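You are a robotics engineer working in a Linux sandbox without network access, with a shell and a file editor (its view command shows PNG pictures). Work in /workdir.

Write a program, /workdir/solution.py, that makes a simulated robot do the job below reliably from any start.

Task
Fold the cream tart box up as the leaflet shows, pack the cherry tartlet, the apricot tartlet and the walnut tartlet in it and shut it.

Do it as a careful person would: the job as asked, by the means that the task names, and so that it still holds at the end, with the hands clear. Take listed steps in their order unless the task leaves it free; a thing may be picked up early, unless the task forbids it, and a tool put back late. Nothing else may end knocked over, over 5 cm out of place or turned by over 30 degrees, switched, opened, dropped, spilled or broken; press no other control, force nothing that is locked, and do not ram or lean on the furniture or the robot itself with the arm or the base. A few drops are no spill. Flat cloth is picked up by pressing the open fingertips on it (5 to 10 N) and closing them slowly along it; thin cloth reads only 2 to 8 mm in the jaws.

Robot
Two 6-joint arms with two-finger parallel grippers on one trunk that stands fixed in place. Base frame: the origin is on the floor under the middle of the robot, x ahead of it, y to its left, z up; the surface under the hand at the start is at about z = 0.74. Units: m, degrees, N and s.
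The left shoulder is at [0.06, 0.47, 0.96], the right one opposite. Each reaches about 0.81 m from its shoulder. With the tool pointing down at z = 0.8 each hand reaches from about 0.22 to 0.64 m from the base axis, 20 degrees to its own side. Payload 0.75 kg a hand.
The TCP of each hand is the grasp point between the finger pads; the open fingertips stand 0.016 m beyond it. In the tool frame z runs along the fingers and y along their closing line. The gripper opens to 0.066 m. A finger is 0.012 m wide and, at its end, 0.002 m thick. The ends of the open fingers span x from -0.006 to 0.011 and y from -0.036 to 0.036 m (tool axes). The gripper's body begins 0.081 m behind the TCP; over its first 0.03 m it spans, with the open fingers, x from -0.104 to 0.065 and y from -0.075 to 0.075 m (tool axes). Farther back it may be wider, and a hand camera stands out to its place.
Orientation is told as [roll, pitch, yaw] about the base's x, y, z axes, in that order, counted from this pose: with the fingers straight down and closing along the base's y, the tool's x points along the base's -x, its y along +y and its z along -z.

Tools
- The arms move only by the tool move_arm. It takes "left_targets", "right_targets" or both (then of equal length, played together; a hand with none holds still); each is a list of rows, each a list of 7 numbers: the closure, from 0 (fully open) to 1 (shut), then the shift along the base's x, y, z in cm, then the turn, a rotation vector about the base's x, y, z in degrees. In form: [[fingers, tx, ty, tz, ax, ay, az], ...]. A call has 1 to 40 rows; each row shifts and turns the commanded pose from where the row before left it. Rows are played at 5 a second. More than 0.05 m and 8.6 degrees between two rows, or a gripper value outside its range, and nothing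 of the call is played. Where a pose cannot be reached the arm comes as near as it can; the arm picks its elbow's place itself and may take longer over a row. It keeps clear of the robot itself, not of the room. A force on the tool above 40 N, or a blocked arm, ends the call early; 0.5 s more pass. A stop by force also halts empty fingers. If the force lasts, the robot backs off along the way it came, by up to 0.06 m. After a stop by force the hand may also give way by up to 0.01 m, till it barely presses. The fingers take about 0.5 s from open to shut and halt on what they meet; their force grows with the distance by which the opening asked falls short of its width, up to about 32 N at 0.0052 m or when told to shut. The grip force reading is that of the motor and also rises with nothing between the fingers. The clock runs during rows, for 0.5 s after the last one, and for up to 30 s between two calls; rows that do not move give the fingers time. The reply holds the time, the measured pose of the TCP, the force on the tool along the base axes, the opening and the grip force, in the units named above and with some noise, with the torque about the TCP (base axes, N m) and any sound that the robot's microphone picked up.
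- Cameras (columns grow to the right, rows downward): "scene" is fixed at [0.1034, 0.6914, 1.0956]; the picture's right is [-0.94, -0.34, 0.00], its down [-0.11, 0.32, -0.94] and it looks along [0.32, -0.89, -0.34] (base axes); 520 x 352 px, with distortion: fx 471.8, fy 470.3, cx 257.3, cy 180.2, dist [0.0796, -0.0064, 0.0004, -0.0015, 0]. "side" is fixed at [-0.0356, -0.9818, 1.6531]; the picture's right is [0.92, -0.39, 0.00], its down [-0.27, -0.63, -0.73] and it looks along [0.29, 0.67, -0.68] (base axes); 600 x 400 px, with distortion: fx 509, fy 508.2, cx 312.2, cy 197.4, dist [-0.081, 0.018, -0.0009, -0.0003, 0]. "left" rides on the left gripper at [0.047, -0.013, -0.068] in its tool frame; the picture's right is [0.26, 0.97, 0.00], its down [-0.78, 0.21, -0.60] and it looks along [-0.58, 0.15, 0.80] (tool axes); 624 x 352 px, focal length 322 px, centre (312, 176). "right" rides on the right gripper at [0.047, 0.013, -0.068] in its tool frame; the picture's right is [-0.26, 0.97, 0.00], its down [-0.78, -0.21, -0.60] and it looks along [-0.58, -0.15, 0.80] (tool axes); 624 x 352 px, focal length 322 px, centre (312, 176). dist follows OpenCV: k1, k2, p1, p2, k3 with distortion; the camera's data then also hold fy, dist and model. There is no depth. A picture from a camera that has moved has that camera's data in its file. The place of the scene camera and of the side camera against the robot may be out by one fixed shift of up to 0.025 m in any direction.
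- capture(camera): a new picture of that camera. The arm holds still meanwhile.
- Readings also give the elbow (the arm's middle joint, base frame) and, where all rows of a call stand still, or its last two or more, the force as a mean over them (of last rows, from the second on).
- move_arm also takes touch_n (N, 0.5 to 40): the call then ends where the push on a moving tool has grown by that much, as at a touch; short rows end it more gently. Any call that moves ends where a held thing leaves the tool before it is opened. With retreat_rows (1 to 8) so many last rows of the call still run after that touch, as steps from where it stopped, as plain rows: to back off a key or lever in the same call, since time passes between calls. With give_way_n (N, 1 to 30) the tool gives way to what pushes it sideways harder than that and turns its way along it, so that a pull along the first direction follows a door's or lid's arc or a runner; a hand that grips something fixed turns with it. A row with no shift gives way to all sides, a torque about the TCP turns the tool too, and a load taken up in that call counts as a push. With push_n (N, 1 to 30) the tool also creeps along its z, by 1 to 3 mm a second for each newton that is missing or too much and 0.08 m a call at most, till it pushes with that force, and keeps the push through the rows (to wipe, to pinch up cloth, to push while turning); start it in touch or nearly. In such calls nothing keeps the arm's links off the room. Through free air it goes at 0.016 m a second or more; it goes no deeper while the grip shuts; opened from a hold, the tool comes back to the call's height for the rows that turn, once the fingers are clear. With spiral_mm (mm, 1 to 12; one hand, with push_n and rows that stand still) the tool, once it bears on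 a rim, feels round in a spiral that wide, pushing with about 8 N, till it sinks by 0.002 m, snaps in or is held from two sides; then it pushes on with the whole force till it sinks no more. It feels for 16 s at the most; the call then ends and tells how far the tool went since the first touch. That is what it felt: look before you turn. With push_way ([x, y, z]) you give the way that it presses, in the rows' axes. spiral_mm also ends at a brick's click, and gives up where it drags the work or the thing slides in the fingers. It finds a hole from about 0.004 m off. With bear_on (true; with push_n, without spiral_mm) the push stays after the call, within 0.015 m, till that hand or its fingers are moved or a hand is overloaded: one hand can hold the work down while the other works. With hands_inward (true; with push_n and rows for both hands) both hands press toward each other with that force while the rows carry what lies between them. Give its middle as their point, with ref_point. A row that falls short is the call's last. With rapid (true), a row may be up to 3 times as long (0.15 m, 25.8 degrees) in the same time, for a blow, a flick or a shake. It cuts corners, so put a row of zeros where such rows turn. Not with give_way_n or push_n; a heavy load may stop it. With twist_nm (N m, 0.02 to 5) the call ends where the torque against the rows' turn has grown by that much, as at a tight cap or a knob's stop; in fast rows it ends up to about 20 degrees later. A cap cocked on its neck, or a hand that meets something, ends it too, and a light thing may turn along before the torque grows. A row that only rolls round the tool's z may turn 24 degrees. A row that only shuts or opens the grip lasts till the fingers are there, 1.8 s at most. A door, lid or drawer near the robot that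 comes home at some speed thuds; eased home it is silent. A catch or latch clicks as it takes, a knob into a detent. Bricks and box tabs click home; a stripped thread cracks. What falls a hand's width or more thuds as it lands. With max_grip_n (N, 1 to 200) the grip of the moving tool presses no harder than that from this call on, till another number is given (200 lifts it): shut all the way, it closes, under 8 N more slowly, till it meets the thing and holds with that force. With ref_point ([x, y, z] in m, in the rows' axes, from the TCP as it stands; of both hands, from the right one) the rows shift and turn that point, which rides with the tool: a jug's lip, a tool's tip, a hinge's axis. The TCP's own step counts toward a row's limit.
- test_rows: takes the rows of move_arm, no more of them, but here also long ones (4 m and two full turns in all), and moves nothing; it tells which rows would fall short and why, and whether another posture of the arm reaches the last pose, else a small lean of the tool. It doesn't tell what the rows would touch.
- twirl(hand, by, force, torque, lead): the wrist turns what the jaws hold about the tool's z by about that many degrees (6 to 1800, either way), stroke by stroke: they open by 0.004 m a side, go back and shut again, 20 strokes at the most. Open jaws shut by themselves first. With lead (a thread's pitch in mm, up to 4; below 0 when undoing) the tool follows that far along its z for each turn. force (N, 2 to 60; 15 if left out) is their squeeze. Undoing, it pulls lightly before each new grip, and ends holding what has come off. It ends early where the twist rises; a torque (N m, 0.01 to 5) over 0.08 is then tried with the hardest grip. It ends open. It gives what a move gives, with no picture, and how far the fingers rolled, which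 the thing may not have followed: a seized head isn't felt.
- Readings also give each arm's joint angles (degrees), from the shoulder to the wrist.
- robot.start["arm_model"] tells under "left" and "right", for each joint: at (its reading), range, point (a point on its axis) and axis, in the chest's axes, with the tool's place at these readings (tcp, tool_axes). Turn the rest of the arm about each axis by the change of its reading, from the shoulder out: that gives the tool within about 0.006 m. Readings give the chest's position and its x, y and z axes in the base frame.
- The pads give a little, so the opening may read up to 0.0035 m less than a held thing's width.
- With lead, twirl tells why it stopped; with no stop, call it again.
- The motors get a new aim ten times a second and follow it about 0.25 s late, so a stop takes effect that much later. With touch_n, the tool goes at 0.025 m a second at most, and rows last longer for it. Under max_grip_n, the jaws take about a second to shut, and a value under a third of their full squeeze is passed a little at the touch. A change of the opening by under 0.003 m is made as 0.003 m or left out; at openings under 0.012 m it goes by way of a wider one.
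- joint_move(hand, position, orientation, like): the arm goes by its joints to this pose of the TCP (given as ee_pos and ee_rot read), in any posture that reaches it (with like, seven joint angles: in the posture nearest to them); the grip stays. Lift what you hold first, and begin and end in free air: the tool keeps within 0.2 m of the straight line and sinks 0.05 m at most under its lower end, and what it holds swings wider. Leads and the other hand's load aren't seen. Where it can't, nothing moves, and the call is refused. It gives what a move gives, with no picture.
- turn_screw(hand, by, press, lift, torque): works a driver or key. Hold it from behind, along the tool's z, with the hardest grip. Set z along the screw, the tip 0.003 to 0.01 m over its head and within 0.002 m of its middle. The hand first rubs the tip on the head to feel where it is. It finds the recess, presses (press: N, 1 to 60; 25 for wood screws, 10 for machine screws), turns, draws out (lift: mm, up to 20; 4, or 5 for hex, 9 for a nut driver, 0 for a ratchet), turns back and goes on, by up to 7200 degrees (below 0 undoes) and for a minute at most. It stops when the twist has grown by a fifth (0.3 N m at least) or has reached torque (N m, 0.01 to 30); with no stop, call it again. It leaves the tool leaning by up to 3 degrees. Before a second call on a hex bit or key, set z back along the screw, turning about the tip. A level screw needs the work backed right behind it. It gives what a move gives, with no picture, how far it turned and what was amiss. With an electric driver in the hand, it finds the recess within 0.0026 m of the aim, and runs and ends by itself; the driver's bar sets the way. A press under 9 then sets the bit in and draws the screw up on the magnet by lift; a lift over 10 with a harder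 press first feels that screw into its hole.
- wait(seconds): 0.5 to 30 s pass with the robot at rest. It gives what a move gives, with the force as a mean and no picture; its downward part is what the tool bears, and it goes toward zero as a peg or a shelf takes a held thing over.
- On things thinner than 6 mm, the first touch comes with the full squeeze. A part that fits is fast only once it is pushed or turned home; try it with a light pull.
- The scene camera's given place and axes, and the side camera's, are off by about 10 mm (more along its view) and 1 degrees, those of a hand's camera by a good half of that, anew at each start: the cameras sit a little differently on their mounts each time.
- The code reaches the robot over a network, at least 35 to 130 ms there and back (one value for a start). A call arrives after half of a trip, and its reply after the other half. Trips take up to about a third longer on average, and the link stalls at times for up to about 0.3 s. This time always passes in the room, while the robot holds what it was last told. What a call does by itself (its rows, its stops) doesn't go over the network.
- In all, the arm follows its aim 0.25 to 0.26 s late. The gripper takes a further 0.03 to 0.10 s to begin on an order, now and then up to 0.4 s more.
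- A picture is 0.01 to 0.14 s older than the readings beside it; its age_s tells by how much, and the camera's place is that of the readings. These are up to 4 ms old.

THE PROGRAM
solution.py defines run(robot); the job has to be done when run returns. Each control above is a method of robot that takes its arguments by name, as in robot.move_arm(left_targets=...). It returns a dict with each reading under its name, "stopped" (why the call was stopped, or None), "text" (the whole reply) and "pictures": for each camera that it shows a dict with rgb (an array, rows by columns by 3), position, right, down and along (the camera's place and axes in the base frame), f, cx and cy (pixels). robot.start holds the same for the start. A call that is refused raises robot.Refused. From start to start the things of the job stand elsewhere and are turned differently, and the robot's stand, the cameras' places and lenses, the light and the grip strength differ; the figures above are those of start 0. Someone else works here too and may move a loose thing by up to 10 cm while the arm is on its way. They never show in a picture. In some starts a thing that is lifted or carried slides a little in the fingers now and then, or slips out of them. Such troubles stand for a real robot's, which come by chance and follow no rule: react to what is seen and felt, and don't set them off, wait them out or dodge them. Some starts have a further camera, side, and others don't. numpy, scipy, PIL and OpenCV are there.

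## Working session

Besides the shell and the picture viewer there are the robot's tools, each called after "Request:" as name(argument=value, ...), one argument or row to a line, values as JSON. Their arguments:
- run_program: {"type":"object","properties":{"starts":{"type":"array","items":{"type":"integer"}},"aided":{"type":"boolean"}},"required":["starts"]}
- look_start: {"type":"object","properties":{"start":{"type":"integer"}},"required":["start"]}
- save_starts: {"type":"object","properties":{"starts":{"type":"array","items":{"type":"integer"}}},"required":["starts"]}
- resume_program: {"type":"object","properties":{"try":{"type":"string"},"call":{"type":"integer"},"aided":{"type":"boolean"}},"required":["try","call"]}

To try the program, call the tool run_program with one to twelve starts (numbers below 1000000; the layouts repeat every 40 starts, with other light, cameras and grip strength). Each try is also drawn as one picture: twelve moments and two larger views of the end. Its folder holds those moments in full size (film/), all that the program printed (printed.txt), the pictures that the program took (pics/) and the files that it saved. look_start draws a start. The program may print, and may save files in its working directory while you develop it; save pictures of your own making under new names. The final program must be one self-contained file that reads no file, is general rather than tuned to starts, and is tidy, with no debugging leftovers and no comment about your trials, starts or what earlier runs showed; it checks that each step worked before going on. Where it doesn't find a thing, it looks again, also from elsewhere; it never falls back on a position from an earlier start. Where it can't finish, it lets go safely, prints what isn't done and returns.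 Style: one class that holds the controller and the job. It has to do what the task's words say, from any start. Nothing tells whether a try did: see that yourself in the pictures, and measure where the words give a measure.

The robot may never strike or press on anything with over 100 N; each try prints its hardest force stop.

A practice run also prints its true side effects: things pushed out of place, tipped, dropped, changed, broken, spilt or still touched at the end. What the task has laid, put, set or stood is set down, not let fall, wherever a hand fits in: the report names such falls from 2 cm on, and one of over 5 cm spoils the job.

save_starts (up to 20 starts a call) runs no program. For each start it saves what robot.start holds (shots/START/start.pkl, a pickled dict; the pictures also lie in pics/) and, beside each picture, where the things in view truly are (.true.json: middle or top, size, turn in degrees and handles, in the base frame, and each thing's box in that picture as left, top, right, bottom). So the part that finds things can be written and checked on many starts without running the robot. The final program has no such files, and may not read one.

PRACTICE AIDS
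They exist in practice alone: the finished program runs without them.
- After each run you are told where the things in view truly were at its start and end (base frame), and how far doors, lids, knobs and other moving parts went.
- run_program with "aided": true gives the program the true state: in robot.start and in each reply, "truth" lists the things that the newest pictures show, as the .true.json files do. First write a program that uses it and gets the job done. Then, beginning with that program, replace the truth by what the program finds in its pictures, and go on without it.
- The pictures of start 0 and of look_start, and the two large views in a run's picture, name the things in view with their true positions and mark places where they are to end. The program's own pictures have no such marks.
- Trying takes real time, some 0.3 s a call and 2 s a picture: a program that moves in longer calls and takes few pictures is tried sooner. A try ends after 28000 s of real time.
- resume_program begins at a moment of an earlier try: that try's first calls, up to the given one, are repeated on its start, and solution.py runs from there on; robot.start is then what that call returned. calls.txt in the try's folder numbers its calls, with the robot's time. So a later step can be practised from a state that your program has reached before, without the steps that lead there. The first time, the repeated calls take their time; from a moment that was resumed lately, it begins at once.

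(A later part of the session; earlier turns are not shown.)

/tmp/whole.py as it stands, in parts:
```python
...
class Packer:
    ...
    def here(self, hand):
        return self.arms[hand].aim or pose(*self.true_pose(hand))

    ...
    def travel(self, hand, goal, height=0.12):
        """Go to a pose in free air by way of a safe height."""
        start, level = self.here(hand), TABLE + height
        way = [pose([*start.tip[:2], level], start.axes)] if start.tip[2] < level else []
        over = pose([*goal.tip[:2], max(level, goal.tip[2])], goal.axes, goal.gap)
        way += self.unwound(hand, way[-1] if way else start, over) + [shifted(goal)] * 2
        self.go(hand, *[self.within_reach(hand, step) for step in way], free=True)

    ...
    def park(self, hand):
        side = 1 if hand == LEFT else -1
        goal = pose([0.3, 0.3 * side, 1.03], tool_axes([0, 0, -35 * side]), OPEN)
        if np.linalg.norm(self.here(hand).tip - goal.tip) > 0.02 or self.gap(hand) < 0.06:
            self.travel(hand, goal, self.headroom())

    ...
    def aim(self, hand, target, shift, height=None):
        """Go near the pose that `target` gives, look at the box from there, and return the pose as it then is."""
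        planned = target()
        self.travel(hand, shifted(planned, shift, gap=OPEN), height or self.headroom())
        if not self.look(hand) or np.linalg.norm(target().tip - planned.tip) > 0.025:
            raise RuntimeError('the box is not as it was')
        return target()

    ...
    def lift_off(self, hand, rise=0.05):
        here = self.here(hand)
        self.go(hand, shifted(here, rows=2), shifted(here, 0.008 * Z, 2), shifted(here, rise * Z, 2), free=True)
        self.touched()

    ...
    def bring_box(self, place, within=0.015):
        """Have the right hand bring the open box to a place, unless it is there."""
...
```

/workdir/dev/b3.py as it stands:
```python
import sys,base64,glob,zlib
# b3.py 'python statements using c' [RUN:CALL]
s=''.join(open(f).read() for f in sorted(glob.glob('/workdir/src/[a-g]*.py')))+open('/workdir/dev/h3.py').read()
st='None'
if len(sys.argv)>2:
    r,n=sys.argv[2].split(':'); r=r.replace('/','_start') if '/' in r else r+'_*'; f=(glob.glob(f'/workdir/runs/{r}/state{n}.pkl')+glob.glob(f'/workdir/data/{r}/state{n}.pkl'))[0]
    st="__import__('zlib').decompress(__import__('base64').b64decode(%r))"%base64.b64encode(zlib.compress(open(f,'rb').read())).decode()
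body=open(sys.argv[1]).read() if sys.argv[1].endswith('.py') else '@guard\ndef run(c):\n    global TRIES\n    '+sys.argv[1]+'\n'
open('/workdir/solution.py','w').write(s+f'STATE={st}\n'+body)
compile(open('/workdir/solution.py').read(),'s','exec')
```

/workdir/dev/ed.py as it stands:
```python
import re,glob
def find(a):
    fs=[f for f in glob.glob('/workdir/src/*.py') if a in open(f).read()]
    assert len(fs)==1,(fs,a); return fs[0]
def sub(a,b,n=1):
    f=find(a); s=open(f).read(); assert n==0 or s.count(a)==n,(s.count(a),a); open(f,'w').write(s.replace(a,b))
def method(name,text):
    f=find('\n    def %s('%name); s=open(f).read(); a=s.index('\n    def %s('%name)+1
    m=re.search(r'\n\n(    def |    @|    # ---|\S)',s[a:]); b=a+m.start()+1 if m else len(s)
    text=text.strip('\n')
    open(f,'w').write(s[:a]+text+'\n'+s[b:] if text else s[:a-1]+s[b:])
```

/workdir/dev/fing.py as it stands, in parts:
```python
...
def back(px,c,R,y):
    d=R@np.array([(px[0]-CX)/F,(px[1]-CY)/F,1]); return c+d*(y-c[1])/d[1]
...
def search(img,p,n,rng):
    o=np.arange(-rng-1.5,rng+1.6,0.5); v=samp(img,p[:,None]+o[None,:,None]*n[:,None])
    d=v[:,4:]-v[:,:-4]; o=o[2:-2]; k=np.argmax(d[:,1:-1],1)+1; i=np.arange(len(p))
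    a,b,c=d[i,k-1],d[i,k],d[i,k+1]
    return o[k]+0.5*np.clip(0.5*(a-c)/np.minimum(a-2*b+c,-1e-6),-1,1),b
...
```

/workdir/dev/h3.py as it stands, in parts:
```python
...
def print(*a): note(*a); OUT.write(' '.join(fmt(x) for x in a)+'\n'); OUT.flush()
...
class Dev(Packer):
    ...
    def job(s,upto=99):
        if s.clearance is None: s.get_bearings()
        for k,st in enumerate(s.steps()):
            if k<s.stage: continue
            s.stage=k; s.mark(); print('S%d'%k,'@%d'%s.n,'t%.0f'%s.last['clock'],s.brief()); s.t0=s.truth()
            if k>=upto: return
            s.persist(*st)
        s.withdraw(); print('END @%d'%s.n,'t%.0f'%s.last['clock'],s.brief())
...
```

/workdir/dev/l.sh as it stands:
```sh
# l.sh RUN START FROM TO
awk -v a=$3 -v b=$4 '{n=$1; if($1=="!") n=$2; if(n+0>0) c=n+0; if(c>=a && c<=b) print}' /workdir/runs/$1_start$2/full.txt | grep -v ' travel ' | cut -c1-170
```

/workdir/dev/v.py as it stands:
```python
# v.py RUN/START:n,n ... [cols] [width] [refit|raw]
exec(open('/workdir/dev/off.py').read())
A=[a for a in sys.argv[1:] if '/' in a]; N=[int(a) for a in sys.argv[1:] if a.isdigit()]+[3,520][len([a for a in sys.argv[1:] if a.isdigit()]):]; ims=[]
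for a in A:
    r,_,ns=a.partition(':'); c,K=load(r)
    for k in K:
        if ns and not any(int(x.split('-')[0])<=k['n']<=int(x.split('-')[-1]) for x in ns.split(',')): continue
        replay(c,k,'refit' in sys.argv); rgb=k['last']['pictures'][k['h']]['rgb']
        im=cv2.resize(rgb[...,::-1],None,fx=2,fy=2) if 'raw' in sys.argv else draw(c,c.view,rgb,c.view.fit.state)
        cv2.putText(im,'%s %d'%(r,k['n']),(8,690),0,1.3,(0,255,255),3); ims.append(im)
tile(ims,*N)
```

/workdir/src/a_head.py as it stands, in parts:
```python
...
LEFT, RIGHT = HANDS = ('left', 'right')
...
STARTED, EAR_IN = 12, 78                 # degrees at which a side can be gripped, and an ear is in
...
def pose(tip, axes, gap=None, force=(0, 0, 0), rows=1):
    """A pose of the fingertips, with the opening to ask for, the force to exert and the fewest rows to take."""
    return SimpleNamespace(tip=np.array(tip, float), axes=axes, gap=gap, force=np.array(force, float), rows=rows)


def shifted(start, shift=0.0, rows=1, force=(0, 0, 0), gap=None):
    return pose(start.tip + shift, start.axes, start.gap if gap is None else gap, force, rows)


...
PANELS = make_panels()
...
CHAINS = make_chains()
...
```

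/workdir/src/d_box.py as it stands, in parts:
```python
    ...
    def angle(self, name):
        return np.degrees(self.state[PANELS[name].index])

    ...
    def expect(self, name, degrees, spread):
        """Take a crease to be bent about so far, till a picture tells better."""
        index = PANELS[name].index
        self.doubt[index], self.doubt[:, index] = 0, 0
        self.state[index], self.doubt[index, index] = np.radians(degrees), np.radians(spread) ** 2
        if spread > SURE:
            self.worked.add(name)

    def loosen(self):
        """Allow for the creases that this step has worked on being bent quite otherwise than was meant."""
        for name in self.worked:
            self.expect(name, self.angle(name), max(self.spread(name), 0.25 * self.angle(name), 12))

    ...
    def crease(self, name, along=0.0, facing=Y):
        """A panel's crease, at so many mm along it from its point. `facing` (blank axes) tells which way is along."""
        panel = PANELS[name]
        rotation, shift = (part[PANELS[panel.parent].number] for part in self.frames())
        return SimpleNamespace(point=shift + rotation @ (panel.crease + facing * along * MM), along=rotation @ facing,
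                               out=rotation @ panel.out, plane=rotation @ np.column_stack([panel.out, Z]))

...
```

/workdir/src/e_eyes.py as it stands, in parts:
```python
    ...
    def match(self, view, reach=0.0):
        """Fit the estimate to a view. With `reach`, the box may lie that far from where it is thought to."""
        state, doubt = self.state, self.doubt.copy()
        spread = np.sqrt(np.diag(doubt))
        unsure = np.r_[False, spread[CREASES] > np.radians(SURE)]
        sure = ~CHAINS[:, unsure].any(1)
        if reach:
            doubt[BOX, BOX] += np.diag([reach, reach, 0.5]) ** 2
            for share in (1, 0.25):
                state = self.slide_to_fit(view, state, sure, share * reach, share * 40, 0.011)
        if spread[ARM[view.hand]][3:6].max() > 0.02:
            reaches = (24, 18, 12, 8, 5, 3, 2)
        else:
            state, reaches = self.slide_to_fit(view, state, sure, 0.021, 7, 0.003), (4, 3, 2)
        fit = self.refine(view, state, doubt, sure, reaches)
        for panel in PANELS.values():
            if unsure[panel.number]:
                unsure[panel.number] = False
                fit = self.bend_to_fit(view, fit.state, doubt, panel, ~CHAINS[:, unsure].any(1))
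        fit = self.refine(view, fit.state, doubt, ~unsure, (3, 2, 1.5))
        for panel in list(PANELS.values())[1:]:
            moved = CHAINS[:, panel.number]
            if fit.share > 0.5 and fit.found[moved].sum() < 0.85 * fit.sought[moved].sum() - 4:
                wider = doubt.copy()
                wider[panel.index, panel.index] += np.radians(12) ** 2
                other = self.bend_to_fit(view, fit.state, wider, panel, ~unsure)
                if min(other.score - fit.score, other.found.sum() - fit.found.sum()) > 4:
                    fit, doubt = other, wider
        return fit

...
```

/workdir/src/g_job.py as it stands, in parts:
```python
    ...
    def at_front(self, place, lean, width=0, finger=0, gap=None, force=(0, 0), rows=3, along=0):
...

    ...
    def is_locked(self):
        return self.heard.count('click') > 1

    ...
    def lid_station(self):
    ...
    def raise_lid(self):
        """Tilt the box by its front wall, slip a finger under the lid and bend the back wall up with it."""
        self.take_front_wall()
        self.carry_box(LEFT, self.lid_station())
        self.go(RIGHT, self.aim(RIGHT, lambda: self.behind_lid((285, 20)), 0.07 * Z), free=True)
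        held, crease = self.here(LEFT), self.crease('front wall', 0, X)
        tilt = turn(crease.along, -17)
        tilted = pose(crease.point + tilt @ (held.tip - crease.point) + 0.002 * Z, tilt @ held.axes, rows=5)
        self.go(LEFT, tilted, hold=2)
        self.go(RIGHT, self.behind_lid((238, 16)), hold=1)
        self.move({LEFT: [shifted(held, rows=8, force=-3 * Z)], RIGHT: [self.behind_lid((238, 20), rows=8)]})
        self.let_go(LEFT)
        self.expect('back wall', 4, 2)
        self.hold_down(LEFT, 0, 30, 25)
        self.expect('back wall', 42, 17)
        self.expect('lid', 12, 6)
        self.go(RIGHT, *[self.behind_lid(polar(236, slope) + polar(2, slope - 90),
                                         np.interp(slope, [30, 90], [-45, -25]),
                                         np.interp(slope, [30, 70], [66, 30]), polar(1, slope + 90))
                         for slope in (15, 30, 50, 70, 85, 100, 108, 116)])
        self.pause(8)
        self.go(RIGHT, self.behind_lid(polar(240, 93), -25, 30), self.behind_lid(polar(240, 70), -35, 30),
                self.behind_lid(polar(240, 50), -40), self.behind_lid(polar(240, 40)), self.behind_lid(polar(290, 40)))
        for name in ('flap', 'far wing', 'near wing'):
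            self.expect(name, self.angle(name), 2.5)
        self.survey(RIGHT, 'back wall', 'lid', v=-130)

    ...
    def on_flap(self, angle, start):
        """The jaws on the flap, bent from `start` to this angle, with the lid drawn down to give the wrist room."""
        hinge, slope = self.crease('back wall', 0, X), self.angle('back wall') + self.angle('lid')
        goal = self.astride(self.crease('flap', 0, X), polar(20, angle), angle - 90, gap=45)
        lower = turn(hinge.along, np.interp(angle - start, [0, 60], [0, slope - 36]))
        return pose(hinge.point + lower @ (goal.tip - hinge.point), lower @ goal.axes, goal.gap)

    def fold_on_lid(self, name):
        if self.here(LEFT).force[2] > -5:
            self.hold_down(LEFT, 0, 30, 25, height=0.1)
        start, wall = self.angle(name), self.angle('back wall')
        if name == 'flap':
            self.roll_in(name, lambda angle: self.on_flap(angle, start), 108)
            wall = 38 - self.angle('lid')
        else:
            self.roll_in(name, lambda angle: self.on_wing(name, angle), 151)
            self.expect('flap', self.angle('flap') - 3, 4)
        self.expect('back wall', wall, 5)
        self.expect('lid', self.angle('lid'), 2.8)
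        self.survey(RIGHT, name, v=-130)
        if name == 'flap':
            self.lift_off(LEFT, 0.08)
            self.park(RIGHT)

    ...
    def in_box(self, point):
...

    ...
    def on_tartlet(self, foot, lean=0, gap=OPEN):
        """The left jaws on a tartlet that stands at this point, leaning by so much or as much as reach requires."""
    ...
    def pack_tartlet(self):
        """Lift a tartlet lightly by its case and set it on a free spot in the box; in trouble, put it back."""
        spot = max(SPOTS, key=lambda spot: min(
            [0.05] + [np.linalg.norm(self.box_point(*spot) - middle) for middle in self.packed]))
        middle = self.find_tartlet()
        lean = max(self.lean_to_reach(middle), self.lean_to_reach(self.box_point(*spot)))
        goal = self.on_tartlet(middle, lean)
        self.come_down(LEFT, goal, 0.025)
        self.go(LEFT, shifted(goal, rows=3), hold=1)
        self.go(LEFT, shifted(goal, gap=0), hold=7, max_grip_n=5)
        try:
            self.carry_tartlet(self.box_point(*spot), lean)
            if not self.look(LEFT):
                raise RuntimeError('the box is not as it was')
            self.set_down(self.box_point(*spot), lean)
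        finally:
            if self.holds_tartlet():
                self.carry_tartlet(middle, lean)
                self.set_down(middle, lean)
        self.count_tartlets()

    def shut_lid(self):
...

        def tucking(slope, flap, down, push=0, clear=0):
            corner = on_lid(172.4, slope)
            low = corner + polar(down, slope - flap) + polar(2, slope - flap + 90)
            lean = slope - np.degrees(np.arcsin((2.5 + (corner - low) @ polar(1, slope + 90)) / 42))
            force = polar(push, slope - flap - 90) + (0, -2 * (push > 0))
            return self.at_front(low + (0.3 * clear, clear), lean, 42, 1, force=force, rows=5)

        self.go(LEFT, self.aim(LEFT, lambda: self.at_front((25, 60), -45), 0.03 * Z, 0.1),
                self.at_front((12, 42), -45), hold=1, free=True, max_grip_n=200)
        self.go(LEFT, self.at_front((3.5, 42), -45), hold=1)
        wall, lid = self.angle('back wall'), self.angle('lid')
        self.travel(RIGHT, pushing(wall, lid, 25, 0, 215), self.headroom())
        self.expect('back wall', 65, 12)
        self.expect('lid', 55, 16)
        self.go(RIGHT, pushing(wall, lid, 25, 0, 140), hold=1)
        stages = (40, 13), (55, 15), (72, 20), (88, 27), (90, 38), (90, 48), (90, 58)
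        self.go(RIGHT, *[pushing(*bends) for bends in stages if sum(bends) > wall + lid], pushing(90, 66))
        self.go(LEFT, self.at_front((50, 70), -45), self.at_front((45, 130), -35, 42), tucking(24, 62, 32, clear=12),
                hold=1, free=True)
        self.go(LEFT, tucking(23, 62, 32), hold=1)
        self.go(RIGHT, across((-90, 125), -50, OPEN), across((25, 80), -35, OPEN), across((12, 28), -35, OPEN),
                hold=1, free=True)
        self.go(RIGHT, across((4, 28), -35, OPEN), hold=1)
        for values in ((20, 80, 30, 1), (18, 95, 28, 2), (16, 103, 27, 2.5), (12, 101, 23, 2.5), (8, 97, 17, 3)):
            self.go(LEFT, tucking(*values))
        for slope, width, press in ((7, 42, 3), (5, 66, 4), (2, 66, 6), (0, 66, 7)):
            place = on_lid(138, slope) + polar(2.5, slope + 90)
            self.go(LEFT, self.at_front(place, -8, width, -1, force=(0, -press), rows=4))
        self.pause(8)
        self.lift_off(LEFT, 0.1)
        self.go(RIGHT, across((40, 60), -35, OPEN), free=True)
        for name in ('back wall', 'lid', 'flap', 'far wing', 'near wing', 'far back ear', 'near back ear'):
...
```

```bash
cd /workdir && sh dev/l.sh 083 25 318 432; grep -o "right hand out of reach.*" runs/083_start25/out.txt | head -2
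```

```text
319 LOOK l  26/26 [-1.2 2.1 0.1] WT-3~2 IW+3~2 ffe-3~3 nfe-3~3
320 take_fron l [0 88 25] e [0 0 0] F [0 1 2] g 39.9 | [1 -2 0]   
321 grip_card l [0 88 24] e [0 0 -1] F [4 -6 -3] g 8.4 | [0 -2 0]   
322 carry_box l [20 141 26] e [1 1 0] F [5 -9 0] g 8.4 | [27 51 4]   
324 LOOK r  101/114 [-0.9 1.4 -0.6] WT-3~2 ffe-3~3 nfe-3~3
325 raise_lid r [-3 -351 46] e [-3 2 1] F [1 -1 1] g 66.1 | [1 -1 1]   
326 raise_lid l [-4 96 26] e [-1 1 -2] F [4 -6 0] g 8.4 | [-2 4 1] 16 LID=-6 
327 raise_lid r [-2 -307 40] e [-2 -1 -1] F [3 -1 -4] g 66.1 | [0 4 1] 16  
328 raise_lid l [0 91 24] e [2 3 -1] F [-3 8 2] g 8.4 | [2 1 1]  LID=4 
328 raise_lid r [2 -308 45] e [2 -2 0] F [-1 -1 -4] g 66.1 | [2 1 1]   
329 let_go l [-1 89 67] e [1 1 1] F [0 1 -3] g 30.4 | [2 2 1]   
331 LOOK l  31/31 [-2.6 0.6 0.4] BW+4~2 LID-4~0 ffe-3~3 nfe-3~3
332 hold_down l [1 30 85] e [1 0 1] F [5 -6 -2] g 0.0 | [3 -1 0]   
333 come_down l [0 31 11] e [0 1 -3] F [0 0 3] g 0.0 | [3 -1 0]   
334 settle l [2 27 16] e [2 -3 2] F [0 3 -3] g 0.0 | [3 -1 0]   
335 settle l [2 26 16] e [2 -4 2] F [2 -4 -2] g 0.0 | [3 -1 0]   
336 settle l [1 30 13] e [1 0 0] F [3 -6 -3] g 0.0 | [3 -1 0]   
337 hold_down l [-1 31 2] e [-1 1 -2] F [1 -1 12] g 0.0 | [3 -1 0]   
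338 raise_lid r [-1 20 220] e [-1 -4 -1] F [-4 -6 -2] g 30.4 | [3 -1 0]  BW=91 LID=30 FL=2 fbe=90 
340 raise_lid r [1 -290 212] e [1 0 1] F [0 1 -3] g 66.1 | [3 -1 0]  BW=41 fbe=87 
342 LOOK r  167/194 [-2.4 1.3 0.1] LID-18~1 ffe-3~3 nfe-3~3
S9 @342 t807 [338 -68 4] err[-2 1 0] BW=41 LID=30(-18)
SHOVE 342 [-0.07 -0.009] -0.15917299901971696
344 LOOK r BAD 2/118 [-72.5 -7.2 -9] ffe-3~3 nfe-3~3
While trying to fold the far wing in: the box is not as it was.
345 withdraw l [57 67 57] e [-2 2 0] F [4 -6 -2] g 16.0 | [69 18 9]   
346 withdraw r [157 -262 234] e [2 2 0] F [-1 1 -3] g 66.1 | [69 18 9]   
350 LOOK r  176/212 [0 0.6 -0.2] ffe-3~3 ns+6~1 nfe-3~3
353 LOOK l  34/34 [-1.1 1 -0.1] ffe-3~3 ns+6~1 nfe-3~3
354 hold_down l [0 30 84] e [0 0 0] F [0 -1 2] g 0.0 | [1 -1 0]   
355 come_down l [0 31 11] e [0 1 -3] F [0 1 3] g 0.0 | [1 -1 0]   
356 settle l [0 30 15] e [0 0 1] F [0 0 -4] g 0.0 | [1 -1 0]   
357 hold_down l [-1 31 2] e [-1 1 -2] F [0 0 14] g 0.0 | [1 -1 0]   
359 LOOK r  107/122 [-1 0.9 -0.2] ffe-3~3 ns+6~1 nfe-3~3
360 roll_in r [118 -206 146] e [-2 1 1] F [7 1 -1] g 44.8 | [1 -1 0]   
361 grip_card r [120 -207 146] e [0 0 1] F [-8 -1 1] g 1.9 | [1 -1 0]   
362 roll_in r [70 -200 151] e [1 -4 -1] F [4 1 1] g 2.7 | [1 -1 0]  FL=-20 fw=146 
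364 roll_in r [95 -186 161] e [2 -1 0] F [-8 -3 2] g 2.3 | [2 -1 1]  LID=15 FL=-7 fw=88 
365 let_go r [96 -193 199] e [2 2 0] F [0 0 -4] g 20.1 | [2 -1 1]   
367 LOOK r  190/224 [-2.9 1.2 -0.3] LID-2~1 fs-4~1 ffe-3~2 nfe-3~3
S10 @367 t873 [337 -63 5] err[-3 1 0] LID=15 FL=-7 fs=89(-4) ffe=90(-3) fw=87
SHOVE 367 [0.041 0.06] 0.18246909102060227
369 LOOK r BAD 19/167 [37.1 62 10.1] fs-4~1 ffe-3~2 nfe-3~3
While trying to fold the near wing in: the box is not as it was.
370 withdraw l [-46 3 57] e [-2 0 -1] F [2 -7 -3] g 16.0 | [-53 -45 -10]   
371 withdraw r [-159 -269 230] e [-1 2 1] F [1 2 -4] g 66.1 | [-53 -45 -10]   
375 LOOK r  81/84 [-5.1 1.1 -0.2] BW+6~1 fs-4~1 ffe-3~2 nfe-3~3
378 LOOK l  32/33 [-5.5 1.2 -0.2] BW+6~1 fs-4~1 ffe-3~2 nfe-3~3
379 hold_down l [-1 32 80] e [-1 2 -4] F [-1 3 2] g 0.0 | [5 -2 0]   
380 come_down l [-1 30 12] e [-1 0 -2] F [0 -1 2] g 0.0 | [5 -2 0]   
381 hold_down l [-1 31 1] e [-1 1 -3] F [-3 4 17] g 0.0 | [5 -2 0]   
383 LOOK r  74/179 [-5.7 0.9 0] BW+6~1 fs-4~1 ffe-3~2 nfe-3~3
384 roll_in r [-122 -212 140] e [-2 -1 -2] F [-4 -5 6] g 45.2 | [7 0 0]  nw=4 
385 grip_card r [-120 -209 144] e [0 2 2] F [-6 -3 3] g 0.0 | [8 0 1]   
While trying to fold the near wing in: the right hand holds no card.
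386 withdraw l [1 50 57] e [-1 -2 0] F [3 -6 -2] g 16.0 | [8 2 0]  LID=18 nw=1 
387 withdraw r [-137 -237 193] e [1 1 1] F [0 0 -4] g 16.0 | [8 2 0]  BW=12 
391 LOOK r  131/157 [-5.5 3 0.2] BW+5~1 LID-6~1 fs-3~1 ffe-4~2 ns+3~1 nfe-3~3
394 LOOK l  32/32 [-5.4 2.1 0.2] BW+5~1 LID-6~1 fs-3~1 ffe-4~2 ns+3~1 nfe-3~3
395 hold_down l [0 29 84] e [0 -1 0] F [-4 5 1] g 0.0 | [5 -3 0]   
396 come_down l [0 30 14] e [0 0 0] F [-1 -1 3] g 0.0 | [5 -3 0]   
397 hold_down l [-1 30 2] e [-1 0 -2] F [-5 3 17] g 0.0 | [6 -3 0]   
  ! 398   ["right hand out of reach, approached as far as the arm can: row 18 (row 18: the arm would meet the robot's body; short by 0.019 m and 0.0 degrees)"]
While trying to fold the near wing in: an arm fell short.
399 withdraw l [-2 50 58] e [-2 -1 1] F [3 -5 -2] g 16.0 | [5 0 0]   
400 withdraw r [-160 -339 180] e [0 0 -2] F [1 0 -4] g 66.1 | [5 0 0]   
404 LOOK r  131/156 [-4.8 2.5 0.1] BW+5~1 LID-5~1 fs-3~1 ffe-4~2 ns+3~1 nfe-3~3
407 LOOK l  31/31 [-4.4 2.1 0.1] BW+5~1 LID-5~1 fs-3~1 ffe-4~2 ns+3~1 nfe-3~3
408 hold_down l [-1 29 83] e [-1 -1 -1] F [0 -1 2] g 0.0 | [4 -2 0]   
409 come_down l [-1 30 14] e [-1 0 0] F [0 -2 2] g 0.0 | [4 -2 0]   
410 hold_down l [-1 31 2] e [-1 1 -2] F [-2 4 15] g 0.0 | [4 -2 0]   
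  ! 411   ["right hand out of reach, approached as far as the arm can: row 18 (row 18: the arm would meet the robot's body; short by 0.018 m and 0.0 degrees)"]
While trying to fold the near wing in: an arm fell short.
412 withdraw l [-1 50 60] e [0 -2 2] F [3 -6 -4] g 16.0 | [5 1 0]   
413 withdraw r [-157 -342 178] e [3 -1 1] F [1 1 -3] g 66.1 | [5 1 0]   
417 LOOK r  133/156 [-4.2 2 0] BW+5~1 LID-5~1 fs-3~1 ffe-4~2 ns+2~1 nfe-3~3
420 LOOK l  32/32 [-3.8 1.5 0] BW+5~1 LID-5~1 fs-3~1 ffe-4~2 ns+2~1 nfe-3~3
421 hold_down l [1 27 84] e [1 -3 0] F [-4 6 1] g 0.0 | [4 -2 0]   
422 come_down l [1 29 13] e [1 -1 -1] F [0 -2 3] g 0.0 | [4 -2 0]   
423 settle l [1 29 13] e [1 -1 -1] F [4 -6 -3] g 0.0 | [4 -2 0]   
424 hold_down l [0 31 1] e [0 1 -2] F [-1 -1 14] g 0.0 | [4 -2 0]   
  ! 425   ["right hand out of reach, approached as far as the arm can: row 18 (row 18: the arm would meet the robot's body; short by 0.007 m and 0.0 degrees)"]
While trying to fold the near wing in: an arm fell short.
426 withdraw l [-1 51 57] e [-1 -1 0] F [3 -6 -3] g 16.0 | [5 2 0]   
  ! 427   ["right hand out of reach, approached as far as the arm can: row 7 (row 7: the arm would meet the robot's body; short by 0.014 m and 0.0 degrees)"]
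427 withdraw r [-148 -319 149] e [0 0 0] F [1 2 -4] g 66.1 | [5 2 0]   
431 LOOK r  138/155 [-4.2 1.4 0.2] BW+4~1 LID-5~1 ffe-4~2 ns+2~1 nfe-3~3
GAVE UP 432 could not fold the near wing in [338 -44 5] err[-4 1 0] BW=12(+4) LID=18(-5) ffe=90(-4)
right hand out of reach, approached as far as the arm can: row 18 (row 18: the arm would meet the robot's body; short by 0.019 m and 0.0 degrees)"]
right hand out of reach, approached as far as the arm can: row 18 (row 18: the arm would meet the robot's body; short by 0.018 m and 0.0 degrees)"]
```

```bash
cd /workdir && awk '$1>=345 && $1<=350 || $1>=371 && $1<=376 || $1>=382 && $1<=392' runs/083_start25/full.txt | cut -c1-150; python3 dev/v.py 083/25:350 083/25:375 083/25:383 083/25:391 2 620
```

```text
345 withdraw l [57 67 57] e [-2 2 0] F [4 -6 -2] g 16.0 | [69 18 9]   
346 withdraw r [157 -262 234] e [2 2 0] F [-1 1 -3] g 66.1 | [69 18 9]   
347 travel l [2 378 291] e [0 2 1] F [3 -3 2] g 66.1 | [69 18 9]   
348 travel r [54 -222 289] e [1 -1 -1] F [3 2 1] g 66.1 | [69 18 9]   
349 travel r [12 -128 281] e [1 -3 1] F [-3 -4 -2] g 66.1 | [69 18 9]   
350 LOOK r  176/212 [0 0.6 -0.2] ffe-3~3 ns+6~1 nfe-3~3
371 withdraw r [-159 -269 230] e [-1 2 1] F [1 2 -4] g 66.1 | [-53 -45 -10]   
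372 travel l [5 312 292] e [-1 1 2] F [2 -5 2] g 66.1 | [-53 -45 -10]  BW=34 
373 travel r [-150 -269 290] e [0 0 0] F [-3 -3 -3] g 66.1 | [-53 -45 -10]   
374 travel r [-32 -121 279] e [0 0 -1] F [-6 -5 -4] g 66.1 | [-53 -45 -10]   
375 LOOK r  81/84 [-5.1 1.1 -0.2] BW+6~1 fs-4~1 ffe-3~2 nfe-3~3
376 travel r [-52 -236 289] e [-2 3 -1] F [4 3 1] g 66.1 | [5 -1 0]   
382 travel r [-138 -244 181] e [2 -2 -2] F [0 0 2] g 66.1 | [5 -2 0]   
383 LOOK r  74/179 [-5.7 0.9 0] BW+6~1 fs-4~1 ffe-3~2 nfe-3~3
384 roll_in r [-122 -212 140] e [-2 -1 -2] F [-4 -5 6] g 45.2 | [7 0 0]  nw=4 
385 grip_card r [-120 -209 144] e [0 2 2] F [-6 -3 3] g 0.0 | [8 0 1]   
386 withdraw l [1 50 57] e [-1 -2 0] F [3 -6 -2] g 16.0 | [8 2 0]  LID=18 nw=1 
387 withdraw r [-137 -237 193] e [1 1 1] F [0 0 -4] g 16.0 | [8 2 0]  BW=12 
388 travel l [3 359 290] e [2 0 0] F [4 -4 2] g 66.1 | [8 2 0]   
389 travel r [-50 -238 293] e [0 1 3] F [-4 -2 -4] g 66.1 | [8 2 0]   
390 travel r [-11 -124 282] e [0 1 2] F [-4 -4 -3] g 66.1 | [8 2 0]   
391 LOOK r  131/157 [-5.5 3 0.2] BW+5~1 LID-6~1 fs-3~1 ffe-4~2 ns+3~1 nfe-3~3
392 travel r [-55 -245 290] e [0 -1 0] F [4 2 1] g 66.1 | [5 -4 0]   
```

View /workdir/v/a.png

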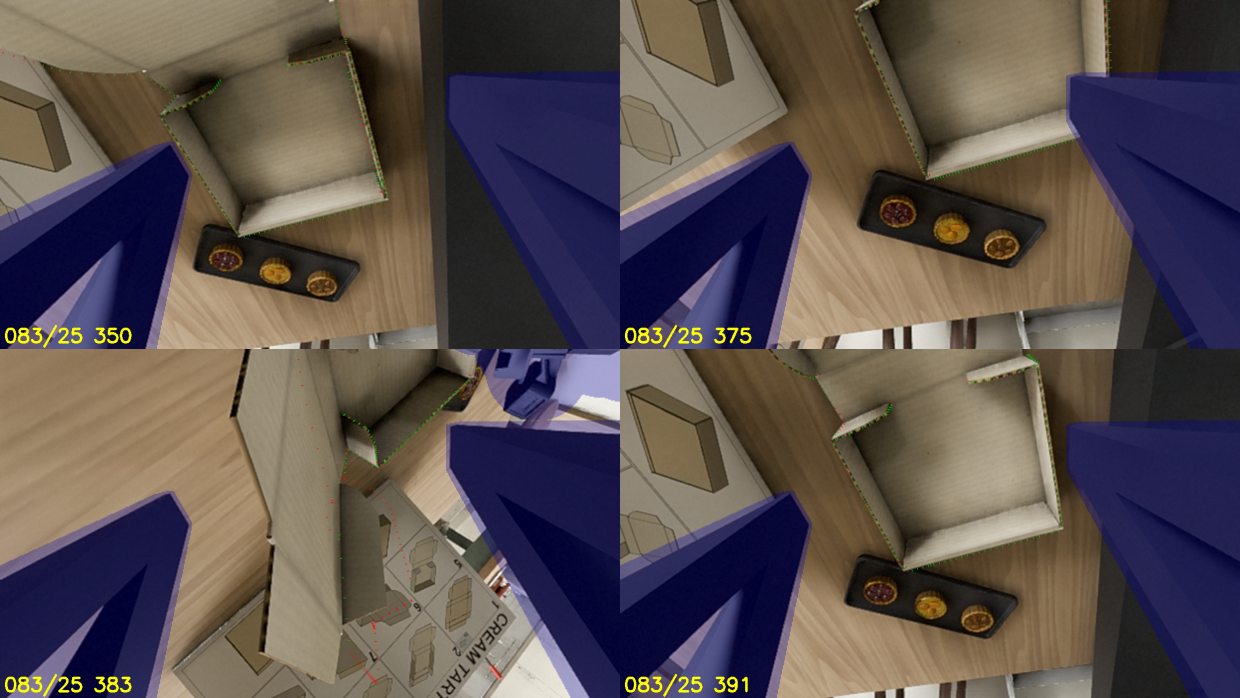

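```bash
cd /workdir && grep -n "slipped" runs/083_start25/full.txt runs/083_start32/full.txt; grep -B14 "slipped" runs/083_start25/full.txt | grep -v travel | cut -c1-120; echo; grep -B16 "slipped" runs/083_start32/full.txt | grep -v travel | cut -c1-120; for s in 26 32 34; do grep -A1 "travel l.* g 4" runs/083_start$s/full.txt | grep LOOK | cut -c1-50; done
```

```text
runs/083_start25/full.txt:46:While trying to raise the far side: the ear slipped from the fingertips.
runs/083_start32/full.txt:76:While trying to raise the near side: the ear slipped from the fingertips.
30 LOOK r  194/216 [-0.5 2.3 0.2] 
32 LOOK r  51/52 [-1.8 2.2 0.2] 
33 come_down r [130 -114 13] e [-1 0 0] F [2 1 2] g 47.1 | [2 -2 0]   
34 pinch_up r [128 -117 3] e [-2 -3 -1] F [-3 -3 6] g 46.7 | [2 -2 0]   
35 pinch_up r [114 -114 2] e [-2 0 -1] F [5 3 -2] g 47.1 | [-4 0 0]   
36 pinch_up r [113 -114 1] e [-1 0 -1] F [5 3 10] g 47.1 | [-5 0 -1]   
37 pinch_up r [112 -115 1] e [-2 -1 -1] F [6 3 7] g 43.7 | [-7 0 -1]   
38 pinch_up r [109 -116 2] e [-4 -2 -2] F [6 3 10] g 43.7 | [-9 -1 -1]  fs=5 
39 pinch_up r [108 -118 6] e [-4 -4 -2] F [4 3 12] g 43.3 | [-8 0 -2]  fs=15 
  ! 40 stopped in row 5 (right hand): the held thing left the tool; the commanded pose is now the  
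42 pinch_up r [98 -116 2] e [-13 -2 -10] F [-3 1 13] g 0.0 | [2 0 -1]  fs=6 
43 lift_off r [110 -115 62] e [0 -1 -1] F [-1 0 -2] g 0.0 | [4 -1 -1]   
While trying to raise the far side: the ear slipped from the fingertips.

While trying to raise the near side: the box is not as it was.
58 withdraw r [101 29 137] e [0 1 0] F [-2 1 -3] g 65.9 | [37 -14 -10]   
61 LOOK r  159/159 [2.8 1.4 0.3] 
64 LOOK r  59/60 [3.2 1.8 0.2] 
65 come_down r [-130 112 13] e [0 0 0] F [2 2 2] g 47.2 | [-3 -2 0]   
66 pinch_up r [-130 114 4] e [1 2 0] F [0 -3 2] g 47.2 | [-3 -2 0]   
67 pinch_up r [-116 112 3] e [0 0 -1] F [-3 -4 1] g 47.2 | [2 -4 -1]   
68 pinch_up r [-115 112 2] e [1 0 0] F [-1 -6 22] g 47.2 | [2 -4 -1]   
69 pinch_up r [-116 112 2] e [0 0 0] F [-2 -1 12] g 42.1 | [3 -4 -2]   
70 pinch_up r [-115 113 6] e [0 1 2] F [-7 -8 27] g 41.7 | [2 -5 -2]  ns=8 
71 pinch_up r [-103 112 5] e [11 0 -3] F [4 0 14] g 6.2 | [0 -4 -1]  ns=0 
72 lift_off r [-116 112 58] e [-2 0 0] F [0 -1 -4] g 0.4 | [-5 -5 0]   
While trying to raise the near side: the ear slipped from the fingertips.
381 LOOK l BAD 6/37 [-41.3 -36.6 -4.4] ffe-3~3 ns-
400 LOOK l  27/32 [-1.5 2.4 1] ffe-3~3 ns-3~0 nfe-
416 LOOK l  21/28 [0.4 2.1 0.6] ffe-3~3 ns-3~0 nfe
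438 LOOK l BAD 3/22 [-0.5 78.3 -1.4] ffe-3~3 ns-3~
459 LOOK l  39/45 [-1.8 2.7 1.1] ffe-3~3 nfe-4~1
373 LOOK l BAD 12/38 [61.7 -18.4 3.7] WT-3~2 IW+3~
394 LOOK l  29/31 [2.7 1 0.3] WT-3~2 IW+3~2 ffe-3~
410 LOOK l  24/28 [3.1 1.1 0.1] WT-3~2 IW+3~2 ffe-
426 LOOK l BAD 16/42 [9.4 -53.6 -1.1] WT-3~2 IW+3~
446 LOOK l  35/45 [4.2 1.7 0.1] WT-3~2 IW+3~2 ffe-
368 LOOK l BAD 4/23 [14.7 94.9 -2.8] WT-3~2 IW+3~2
389 LOOK l  27/27 [-3.1 0.4 0.4] WT-3~2 IW+3~2 ffe
407 LOOK l  19/24 [-2.8 0.5 0.3] WT-3~2 IW+3~2 ffe
422 LOOK l BAD 1/23 [-69.5 59.7 -9.6] WT-3~2 IW+3~
444 LOOK l  23/35 [-3.7 0.3 0.3] WT-3~2 IW+3~2 ffe
```

```bash
cd /workdir && PYTHONPATH=dev python3 - <<'E'
from ed import *
sub('''        for panel in list(PANELS.values())[1:]:
            moved = CHAINS[:, panel.number]
            if fit.share > 0.5 and''','''        for panel in self.loose_panels():
            moved = CHAINS[:, panel.number]
            if fit.share > 0.38 and''')
sub('''    def loosen(self):
''','''    def loose_panels(self):
        """The panels that can swing: all but those that the rolled front wall has locked."""
        return [panel for name, panel in PANELS.items()
                if panel.parent and not (self.is_locked() and re.search('side|front|top|inner', name))]

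    def loosen(self):
''')
sub('''        """Allow for the creases that this step has worked on being bent quite otherwise than was meant."""
''','''        """Allow for a raised lid, and the creases that this step has worked on, being bent otherwise than meant."""
        if self.angle('back wall') > STARTED:
            self.worked |= {'back wall', 'lid'}
''')
sub('''    def fold_on_lid(self, name):
''','''    def put_right(self, slope):
        """After trouble, see that the box is in its place, and that the lid stands at this slope at least."""
        if self.retrying and self.angle('back wall') + self.angle('lid') < slope:
            self.raise_lid()
            self.lift_off(LEFT, 0.08)
        elif self.retrying:
            self.bring_box(self.lid_station(), 0.04)
        if self.retrying:
            self.park(RIGHT)

    def fold_on_lid(self, name):
        self.put_right(42)
''')
E
PYTHONPATH=dev python3 - <<'E'
from ed import *
method('put_right','''
    def put_right(self, slope):
        """After trouble, see that the box is in its place, and that the lid stands at this slope at least."""
        if not self.retrying:
            return
        if self.angle('back wall') + self.angle('lid') < slope:
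            self.raise_lid()
            self.lift_off(LEFT, 0.08)
        self.bring_box(self.lid_station(), 0.04)
        self.park(RIGHT)
''')
E
grep -n "def lid_station" -A10 src/g_job.py | head -3
```

```text
328:    def lid_station(self):
329-        flat = self.state.copy()
330-        self.state[[PANELS['back wall'].index, PANELS['lid'].index]] = np.radians([42, 12])
```

```bash
cd /workdir && PYTHONPATH=dev python3 - <<'E'
from ed import *
method('put_right','''
    def lid_slope(self):
        return self.angle('back wall') + self.angle('lid')

    def bring_back(self):
        """After trouble, bring the open box back to where its lid is worked on."""
        if self.retrying and self.lid_slope() < 90:
            self.bring_box(self.lid_station(), 0.04)
            self.park(RIGHT)
''')
sub('''        self.put_right(42)
''','''        self.bring_back()
        if self.retrying and self.lid_slope() < 42:
            self.raise_lid()
''')
sub('''        hinge, slope = self.crease('back wall', 0, X), self.angle('back wall') + self.angle('lid')
''','''        hinge = self.crease('back wall', 0, X)
''')
sub('[0, slope - 36]','[0, self.lid_slope() - 36]')
sub("self.expect('back wall', 4, 2)","self.expect('back wall', max(self.angle('back wall'), 4), 2)")
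sub('''in trouble, put it back."""
''','''in trouble, put it back."""
        self.bring_back()
''')
sub('''        self.go(LEFT, self.aim(LEFT, lambda: self.at_front((25, 60), -45), 0.03 * Z, 0.1),
''','''        self.bring_back()
        self.go(LEFT, self.aim(LEFT, lambda: self.at_front((25, 60), -45), 0.03 * Z, 0.1),
''')
sub('''        for values in ((20, 80, 30, 1),''','''        self.expect('flap', 70, 10)
        for values in ((20, 80, 30, 1),''')
E
cat > dev/f2.py <<'E'
_carry=Dev.carry_tartlet
def carry(s,foot,lean):
    if s.stage in (12,13) and not s.retrying and s.in_box(foot):
        a=s.here(LEFT); b=shifted(s.on_tartlet(foot,lean,0),0.072*Z); k=0.25 if s.stage==12 else 0.9
        p=pose([*(a.tip+k*(b.tip-a.tip))[:2],b.tip[2]],a.axes if k<0.5 else b.axes,0)
        s.travel(LEFT,p,0.08); s.go(LEFT,shifted(p,gap=0.06),hold=3); print('DROP',s.n)
    _carry(s,foot,lean)
_go=Dev.go
def go(s,hand,*way,**kw):
    _go(s,hand,*way,**kw)
    if s.stage==15 and not s.retrying and hand==RIGHT and len(way)>5 and not getattr(s,'inj',0):
        s.inj=1; raise RuntimeError('INJECTED')
Dev.carry_tartlet=carry; Dev.go=go
@guard
def run(c):
    c.job()
E
python3 dev/b3.py dev/f2.py 081/40:250
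```

```text
(no output)
```

Request:
resume_program(
  try="081_start40",
  call=250,
  aided=true,
)

```text
start 40: the program ran to its end; ended at 955 s after 113 calls; force stops 0; side effects: tart cherry was dropped, not set down; cherry tartlet was let fall 7 cm into its place; picture: runs/084_start40/film.png
truly, at the start (base frame, m): cream tart box middle [0.328, -0.128, 0.741], turned 154.0 degrees; cherry tartlet middle [0.473, 0.152, 0.754], turned 62.0 degrees; cream tart box inside top [0.327, -0.129, 0.743], turned 154.0 degrees; apricot tartlet middle [0.402, 0.194, 0.754], turned 102.0 degrees; walnut tartlet middle [0.332, 0.237, 0.754], turned 142.0 degrees; cream tart box front wall middle [0.379, -0.023, 0.741], turned to -0.0 degrees (shut 90.0, open 0.0); cream tart box wall top middle [0.391, 0.003, 0.741], turned to -0.0 degrees (shut 90.0, open 0.0); cream tart box right side middle [0.217, -0.074, 0.741], turned to 0.0 degrees (shut 90.0, open 0.0); cream tart box left side middle [0.438, -0.181, 0.741], turned to 0.0 degrees (shut 90.0, open 0.0); cream tart box inner wall middle [0.403, 0.028, 0.741], turned to -0.0 degrees (shut 90.0, open 0.0); cream tart box right front ear middle [0.269, 0.031, 0.741], turned to -0.0 degrees (shut 90.0, open 0.0); black baking tray middle [0.402, 0.194, 0.746], turned 62.0 degrees; cream tart box left front ear middle [0.489, -0.075, 0.741], turned to -0.0 degrees (shut 90.0, open 0.0); cream tart box back wall middle [0.277, -0.233, 0.741], turned to -0.0 degrees (shut 90.0, open 0.0); cream tart box left back ear middle [0.387, -0.286, 0.741], turned to 0.0 degrees (shut 90.0, open 0.0); cream tart box lid middle [0.228, -0.333, 0.741], turned to -0.0 degrees (shut 90.0, open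 0.0)
truly, at the end (base frame, m): cream tart box middle [0.336, -0.067, 0.741], turned -179.0 degrees; cherry tartlet middle [0.343, -0.043, 0.752], turned 42.0 degrees; cream tart box inside top [0.336, -0.068, 0.743], turned -179.0 degrees; apricot tartlet middle [0.376, -0.081, 0.752], turned 127.0 degrees; walnut tartlet middle [0.298, -0.086, 0.752], turned 160.0 degrees; cream tart box back wall middle [0.338, -0.159, 0.767], turned to 88.7 degrees (shut 90.0, open 0.0); cream tart box left back ear middle [0.408, -0.152, 0.767], turned to 91.1 degrees (shut 90.0, open 0.0); black baking tray middle [0.401, 0.194, 0.746], turned 62.0 degrees; cream tart box lid middle [0.336, -0.073, 0.788], turned to 93.5 degrees (shut 90.0, open 0.0); cream tart box right lid wing middle [0.242, -0.073, 0.769], turned to 87.9 degrees (shut 90.0, open 0.0); cream tart box right side middle [0.238, -0.069, 0.767], turned to 89.6 degrees (shut 90.0, open 0.0); cream tart box wall top middle [0.333, 0.022, 0.792], turned to 83.2 degrees (shut 90.0, open 0.0); cream tart box left lid wing middle [0.429, -0.068, 0.769], turned to 87.9 degrees (shut 90.0, open 0.0); cream tart box left side middle [0.433, -0.064, 0.767], turned to 89.6 degrees (shut 90.0, open 0.0); cream tart box front wall middle [0.333, 0.025, 0.767], turned to 89.5 degrees (shut 90.0, open 0.0); cream tart box right front ear middle [0.265, 0.02, 0.767], turned to 89.6 degrees (shut 90.0, open 0.0)
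truly, parts that move: cream tart box front wall turns from 90 (shut) to 0 (open) degrees: -0 at the start, -0.6 to 90.5 on the way, 89.5 at the end; cream tart box wall top turns from 90 (shut) to 0 (open) degrees: -0 at the start, -0.2 to 96.5 on the way, 83.2 at the end; cream tart box right side turns from 90 (shut) to 0 (open) degrees: 0 at the start, 0 to 135.3 on the way, 89.6 at the end; cream tart box left side turns from 90 (shut) to 0 (open) degrees: 0 at the start, 0 to 135.5 on the way, 89.6 at the end; cream tart box inner wall turns from 90 (shut) to 0 (open) degrees: -0 at the start, -0 to 109.1 on the way, 95.9 at the end; cream tart box right front ear turns from 90 (shut) to 0 (open) degrees: -0 at the start, -1.4 to 146.1 on the way, 89.6 at the end; cream tart box left front ear turns from 90 (shut) to 0 (open) degrees: -0 at the start, -1.6 to 145.6 on the way, 89.6 at the end; cream tart box back wall turns from 90 (shut) to 0 (open) degrees: -0 at the start, -1.8 to 90.5 on the way, 88.7 at the end
```

```bash
cd /workdir && cat runs/084_start40/out.txt | cut -c1-150; tail -22 runs/084_start40/full.txt | cut -c1-130
```

```text
S12 @250 t668 [345 -65 1] err[2 0 0] BW=26 FL=62
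DROP 261
While trying to pack tartlet 1: the tartlet is not in the hand.
S13 @285 t750 [345 -65 1] err[1 -2 0] 
DROP 295
S14 @306 t790 [341 -65 1] err[0 -1 0] 
S15 @322 t825 [335 -65 2] err[2 -2 0] 
While trying to shut the lid: INJECTED.
END @363 t955 [336 -67 1] err[-2 -6 1] BW=89 LID=94(-4) FL=87(+4) fbe=91 nbe=91
342 shut_lid r [-1 -264 87] e [-1 1 0] F [1 -1 2] g 49.9 | [-1 2 0]   
343 shut_lid r [1 30 108] e [1 0 -2] F [-3 -4 3] g 49.9 | [0 3 0]  LID=66 
344 shut_lid l [-1 76 124] e [-1 0 1] F [-3 7 0] g 42.3 | [0 3 0]   
345 shut_lid l [0 74 108] e [0 0 0] F [0 -1 2] g 42.3 | [0 3 0]  FL=64 
346 shut_lid r [2 -104 28] e [2 0 -1] F [-2 -2 2] g 65.8 | [0 3 0]  BW=91 fbe=90 nbe=90 
347 shut_lid r [3 -98 30] e [3 -3 0] F [-3 -3 2] g 65.8 | [0 3 0]   
348 shut_lid l [0 71 93] e [0 2 -3] F [0 -1 3] g 42.6 | [0 3 0]  LID=70 FL=79 
349 shut_lid l [1 63 85] e [1 1 -3] F [-3 7 2] g 40.0 | [1 3 0]  LID=74 FL=96 
350 shut_lid l [0 61 79] e [0 2 -3] F [-2 9 2] g 43.3 | [0 3 0]  BW=89 LID=76 FL=97 
351 shut_lid l [0 62 71] e [0 1 -2] F [-3 9 1] g 41.1 | [0 3 0]  LID=80 
352 shut_lid l [1 62 63] e [1 0 -2] F [-3 11 1] g 40.9 | [1 4 0]  BW=87 LID=86 FL=92 
353 shut_lid l [-1 66 66] e [-1 0 -2] F [-3 5 2] g 40.6 | [0 5 0]   
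354 shut_lid l [-2 79 59] e [-2 1 -3] F [4 -7 0] g 65.8 | [0 7 -1]  LID=89 FL=90 nw=88 
355 shut_lid l [-3 82 47] e [-3 3 -8] F [-1 0 5] g 65.8 | [0 7 -1]  BW=89 LID=92 FL=88 
356 shut_lid l [-2 83 43] e [-2 3 -6] F [-1 1 6] g 65.7 | [0 7 -1]  fbe=92 nbe=92 
358 lift_off l [1 78 149] e [1 -1 -1] F [0 0 -2] g 65.7 | [0 7 -1]   
359 shut_lid r [0 -133 60] e [0 -1 -2] F [3 2 -4] g 65.8 | [0 7 -1]   
360 travel l [-24 376 288] e [0 1 -2] F [3 -3 2] g 65.7 | [0 7 -1]   
361 travel r [-4 -164 170] e [2 0 2] F [2 0 -3] g 65.8 | [0 7 -1]   
362 LOOK r  93/99 [-1.7 -5.5 1.4] IW+2~2 LID-4~1 FL+4~2 ffe-3~3 fw+2~1 nfe-3~3 nw+2~2
363 travel r [-46 -226 290] e [-1 -1 0] F [0 -1 -3] g 65.8 | [2 5 -1]   
END @363 t955 [336 -67 1] err[-2 -6 1] BW=89 LID=94(-4) FL=87(+4) fbe=91 nbe=91
```

```bash
cd /workdir && cat > dev/f3.py <<'E'
_go=Dev.go
def go(s,hand,*way,**kw):
    line=traceback.extract_stack()[-2].line or ''
    fr=__import__('sys')._getframe(1)
    if s.stage==15 and not s.retrying and fr.f_code.co_name=='shut_lid' and 'values' in fr.f_locals and 'slope' not in fr.f_locals:
        if fr.f_locals['values'][0]==20: _go(s,hand,shifted(s.here(LEFT),0.03*Z))
        return
    _go(s,hand,*way,**kw)
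Dev.go=go
@guard
def run(c):
    c.job()
E
python3 dev/b3.py dev/f3.py 081/40:296
```

```text
(no output)
```

Request:
resume_program(
  try="081_start40",
  call=296,
  aided=true,
)

```text
start 40: the program ran to its end; ended at 1047 s after 88 calls; force stops 4, the hardest at 40 N; side effects: none; picture: runs/085_start40/film.png
truly, at the start (base frame, m): cream tart box middle [0.328, -0.128, 0.741], turned 154.0 degrees; cherry tartlet middle [0.473, 0.152, 0.754], turned 62.0 degrees; cream tart box inside top [0.327, -0.129, 0.743], turned 154.0 degrees; apricot tartlet middle [0.402, 0.194, 0.754], turned 102.0 degrees; walnut tartlet middle [0.332, 0.237, 0.754], turned 142.0 degrees; cream tart box front wall middle [0.379, -0.023, 0.741], turned to -0.0 degrees (shut 90.0, open 0.0); cream tart box wall top middle [0.391, 0.003, 0.741], turned to -0.0 degrees (shut 90.0, open 0.0); cream tart box right side middle [0.217, -0.074, 0.741], turned to 0.0 degrees (shut 90.0, open 0.0); cream tart box left side middle [0.438, -0.181, 0.741], turned to 0.0 degrees (shut 90.0, open 0.0); cream tart box inner wall middle [0.403, 0.028, 0.741], turned to -0.0 degrees (shut 90.0, open 0.0); cream tart box right front ear middle [0.269, 0.031, 0.741], turned to -0.0 degrees (shut 90.0, open 0.0); black baking tray middle [0.402, 0.194, 0.746], turned 62.0 degrees; cream tart box left front ear middle [0.489, -0.075, 0.741], turned to -0.0 degrees (shut 90.0, open 0.0); cream tart box back wall middle [0.277, -0.233, 0.741], turned to -0.0 degrees (shut 90.0, open 0.0); cream tart box left back ear middle [0.387, -0.286, 0.741], turned to 0.0 degrees (shut 90.0, open 0.0); cream tart box lid middle [0.228, -0.333, 0.741], turned to -0.0 degrees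 (shut 90.0, open 0.0)
truly, at the end (base frame, m): cream tart box middle [0.375, 0.017, 0.741], turned 171.0 degrees; cherry tartlet middle [0.378, 0.076, 0.752], turned 25.0 degrees; cream tart box inside top [0.375, 0.016, 0.743], turned 171.0 degrees; apricot tartlet middle [0.328, 0.076, 0.752], turned 112.0 degrees; walnut tartlet middle [0.426, 0.065, 0.752], turned -175.0 degrees; cream tart box lid flap middle [0.367, -0.035, 0.955], turned to 48.8 degrees (shut 90.0, open 0.0); cream tart box lid middle [0.361, -0.078, 0.864], turned to 54.1 degrees (shut 90.0, open 0.0); cream tart box right lid wing middle [0.27, -0.044, 0.862], turned to 84.2 degrees (shut 90.0, open 0.0); cream tart box left lid wing middle [0.457, -0.074, 0.862], turned to 84.2 degrees (shut 90.0, open 0.0); cream tart box wall top middle [0.389, 0.105, 0.792], turned to 83.3 degrees (shut 90.0, open 0.0); black baking tray middle [0.404, 0.198, 0.746], turned 63.0 degrees; cream tart box front wall middle [0.39, 0.108, 0.767], turned to 89.5 degrees (shut 90.0, open 0.0); cream tart box inner wall middle [0.388, 0.101, 0.768], turned to 95.8 degrees (shut 90.0, open 0.0); cream tart box back wall middle [0.359, -0.088, 0.762], turned to 52.7 degrees (shut 90.0, open 0.0); cream tart box right back ear middle [0.293, -0.061, 0.767], turned to 87.0 degrees (shut 90.0, open 0.0); cream tart box left back ear middle [0.431, -0.082, 0.767], turned to 87.4 degrees (shut 90.0, open 0.0)
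truly, parts that move: cream tart box front wall turns from 90 (shut) to 0 (open) degrees: -0 at the start, -0 to 90.5 on the way, 89.5 at the end; cream tart box wall top turns from 90 (shut) to 0 (open) degrees: -0 at the start, -0 to 83.3 on the way, 83.3 at the end; cream tart box right side turns from 90 (shut) to 0 (open) degrees: 0 at the start, 0 to 89.1 on the way, 89 at the end; cream tart box left side turns from 90 (shut) to 0 (open) degrees: 0 at the start, 0 to 89.1 on the way, 89 at the end; cream tart box inner wall turns from 90 (shut) to 0 (open) degrees: -0 at the start, -0 to 95.9 on the way, 95.8 at the end; cream tart box right front ear turns from 90 (shut) to 0 (open) degrees: -0 at the start, -0 to 89.7 on the way, 89.6 at the end; cream tart box left front ear turns from 90 (shut) to 0 (open) degrees: -0 at the start, -0 to -0 on the way, -0 at the end; cream tart box back wall turns from 90 (shut) to 0 (open) degrees: -0 at the start, -0 to 90.5 on the way, 52.7 at the end
```

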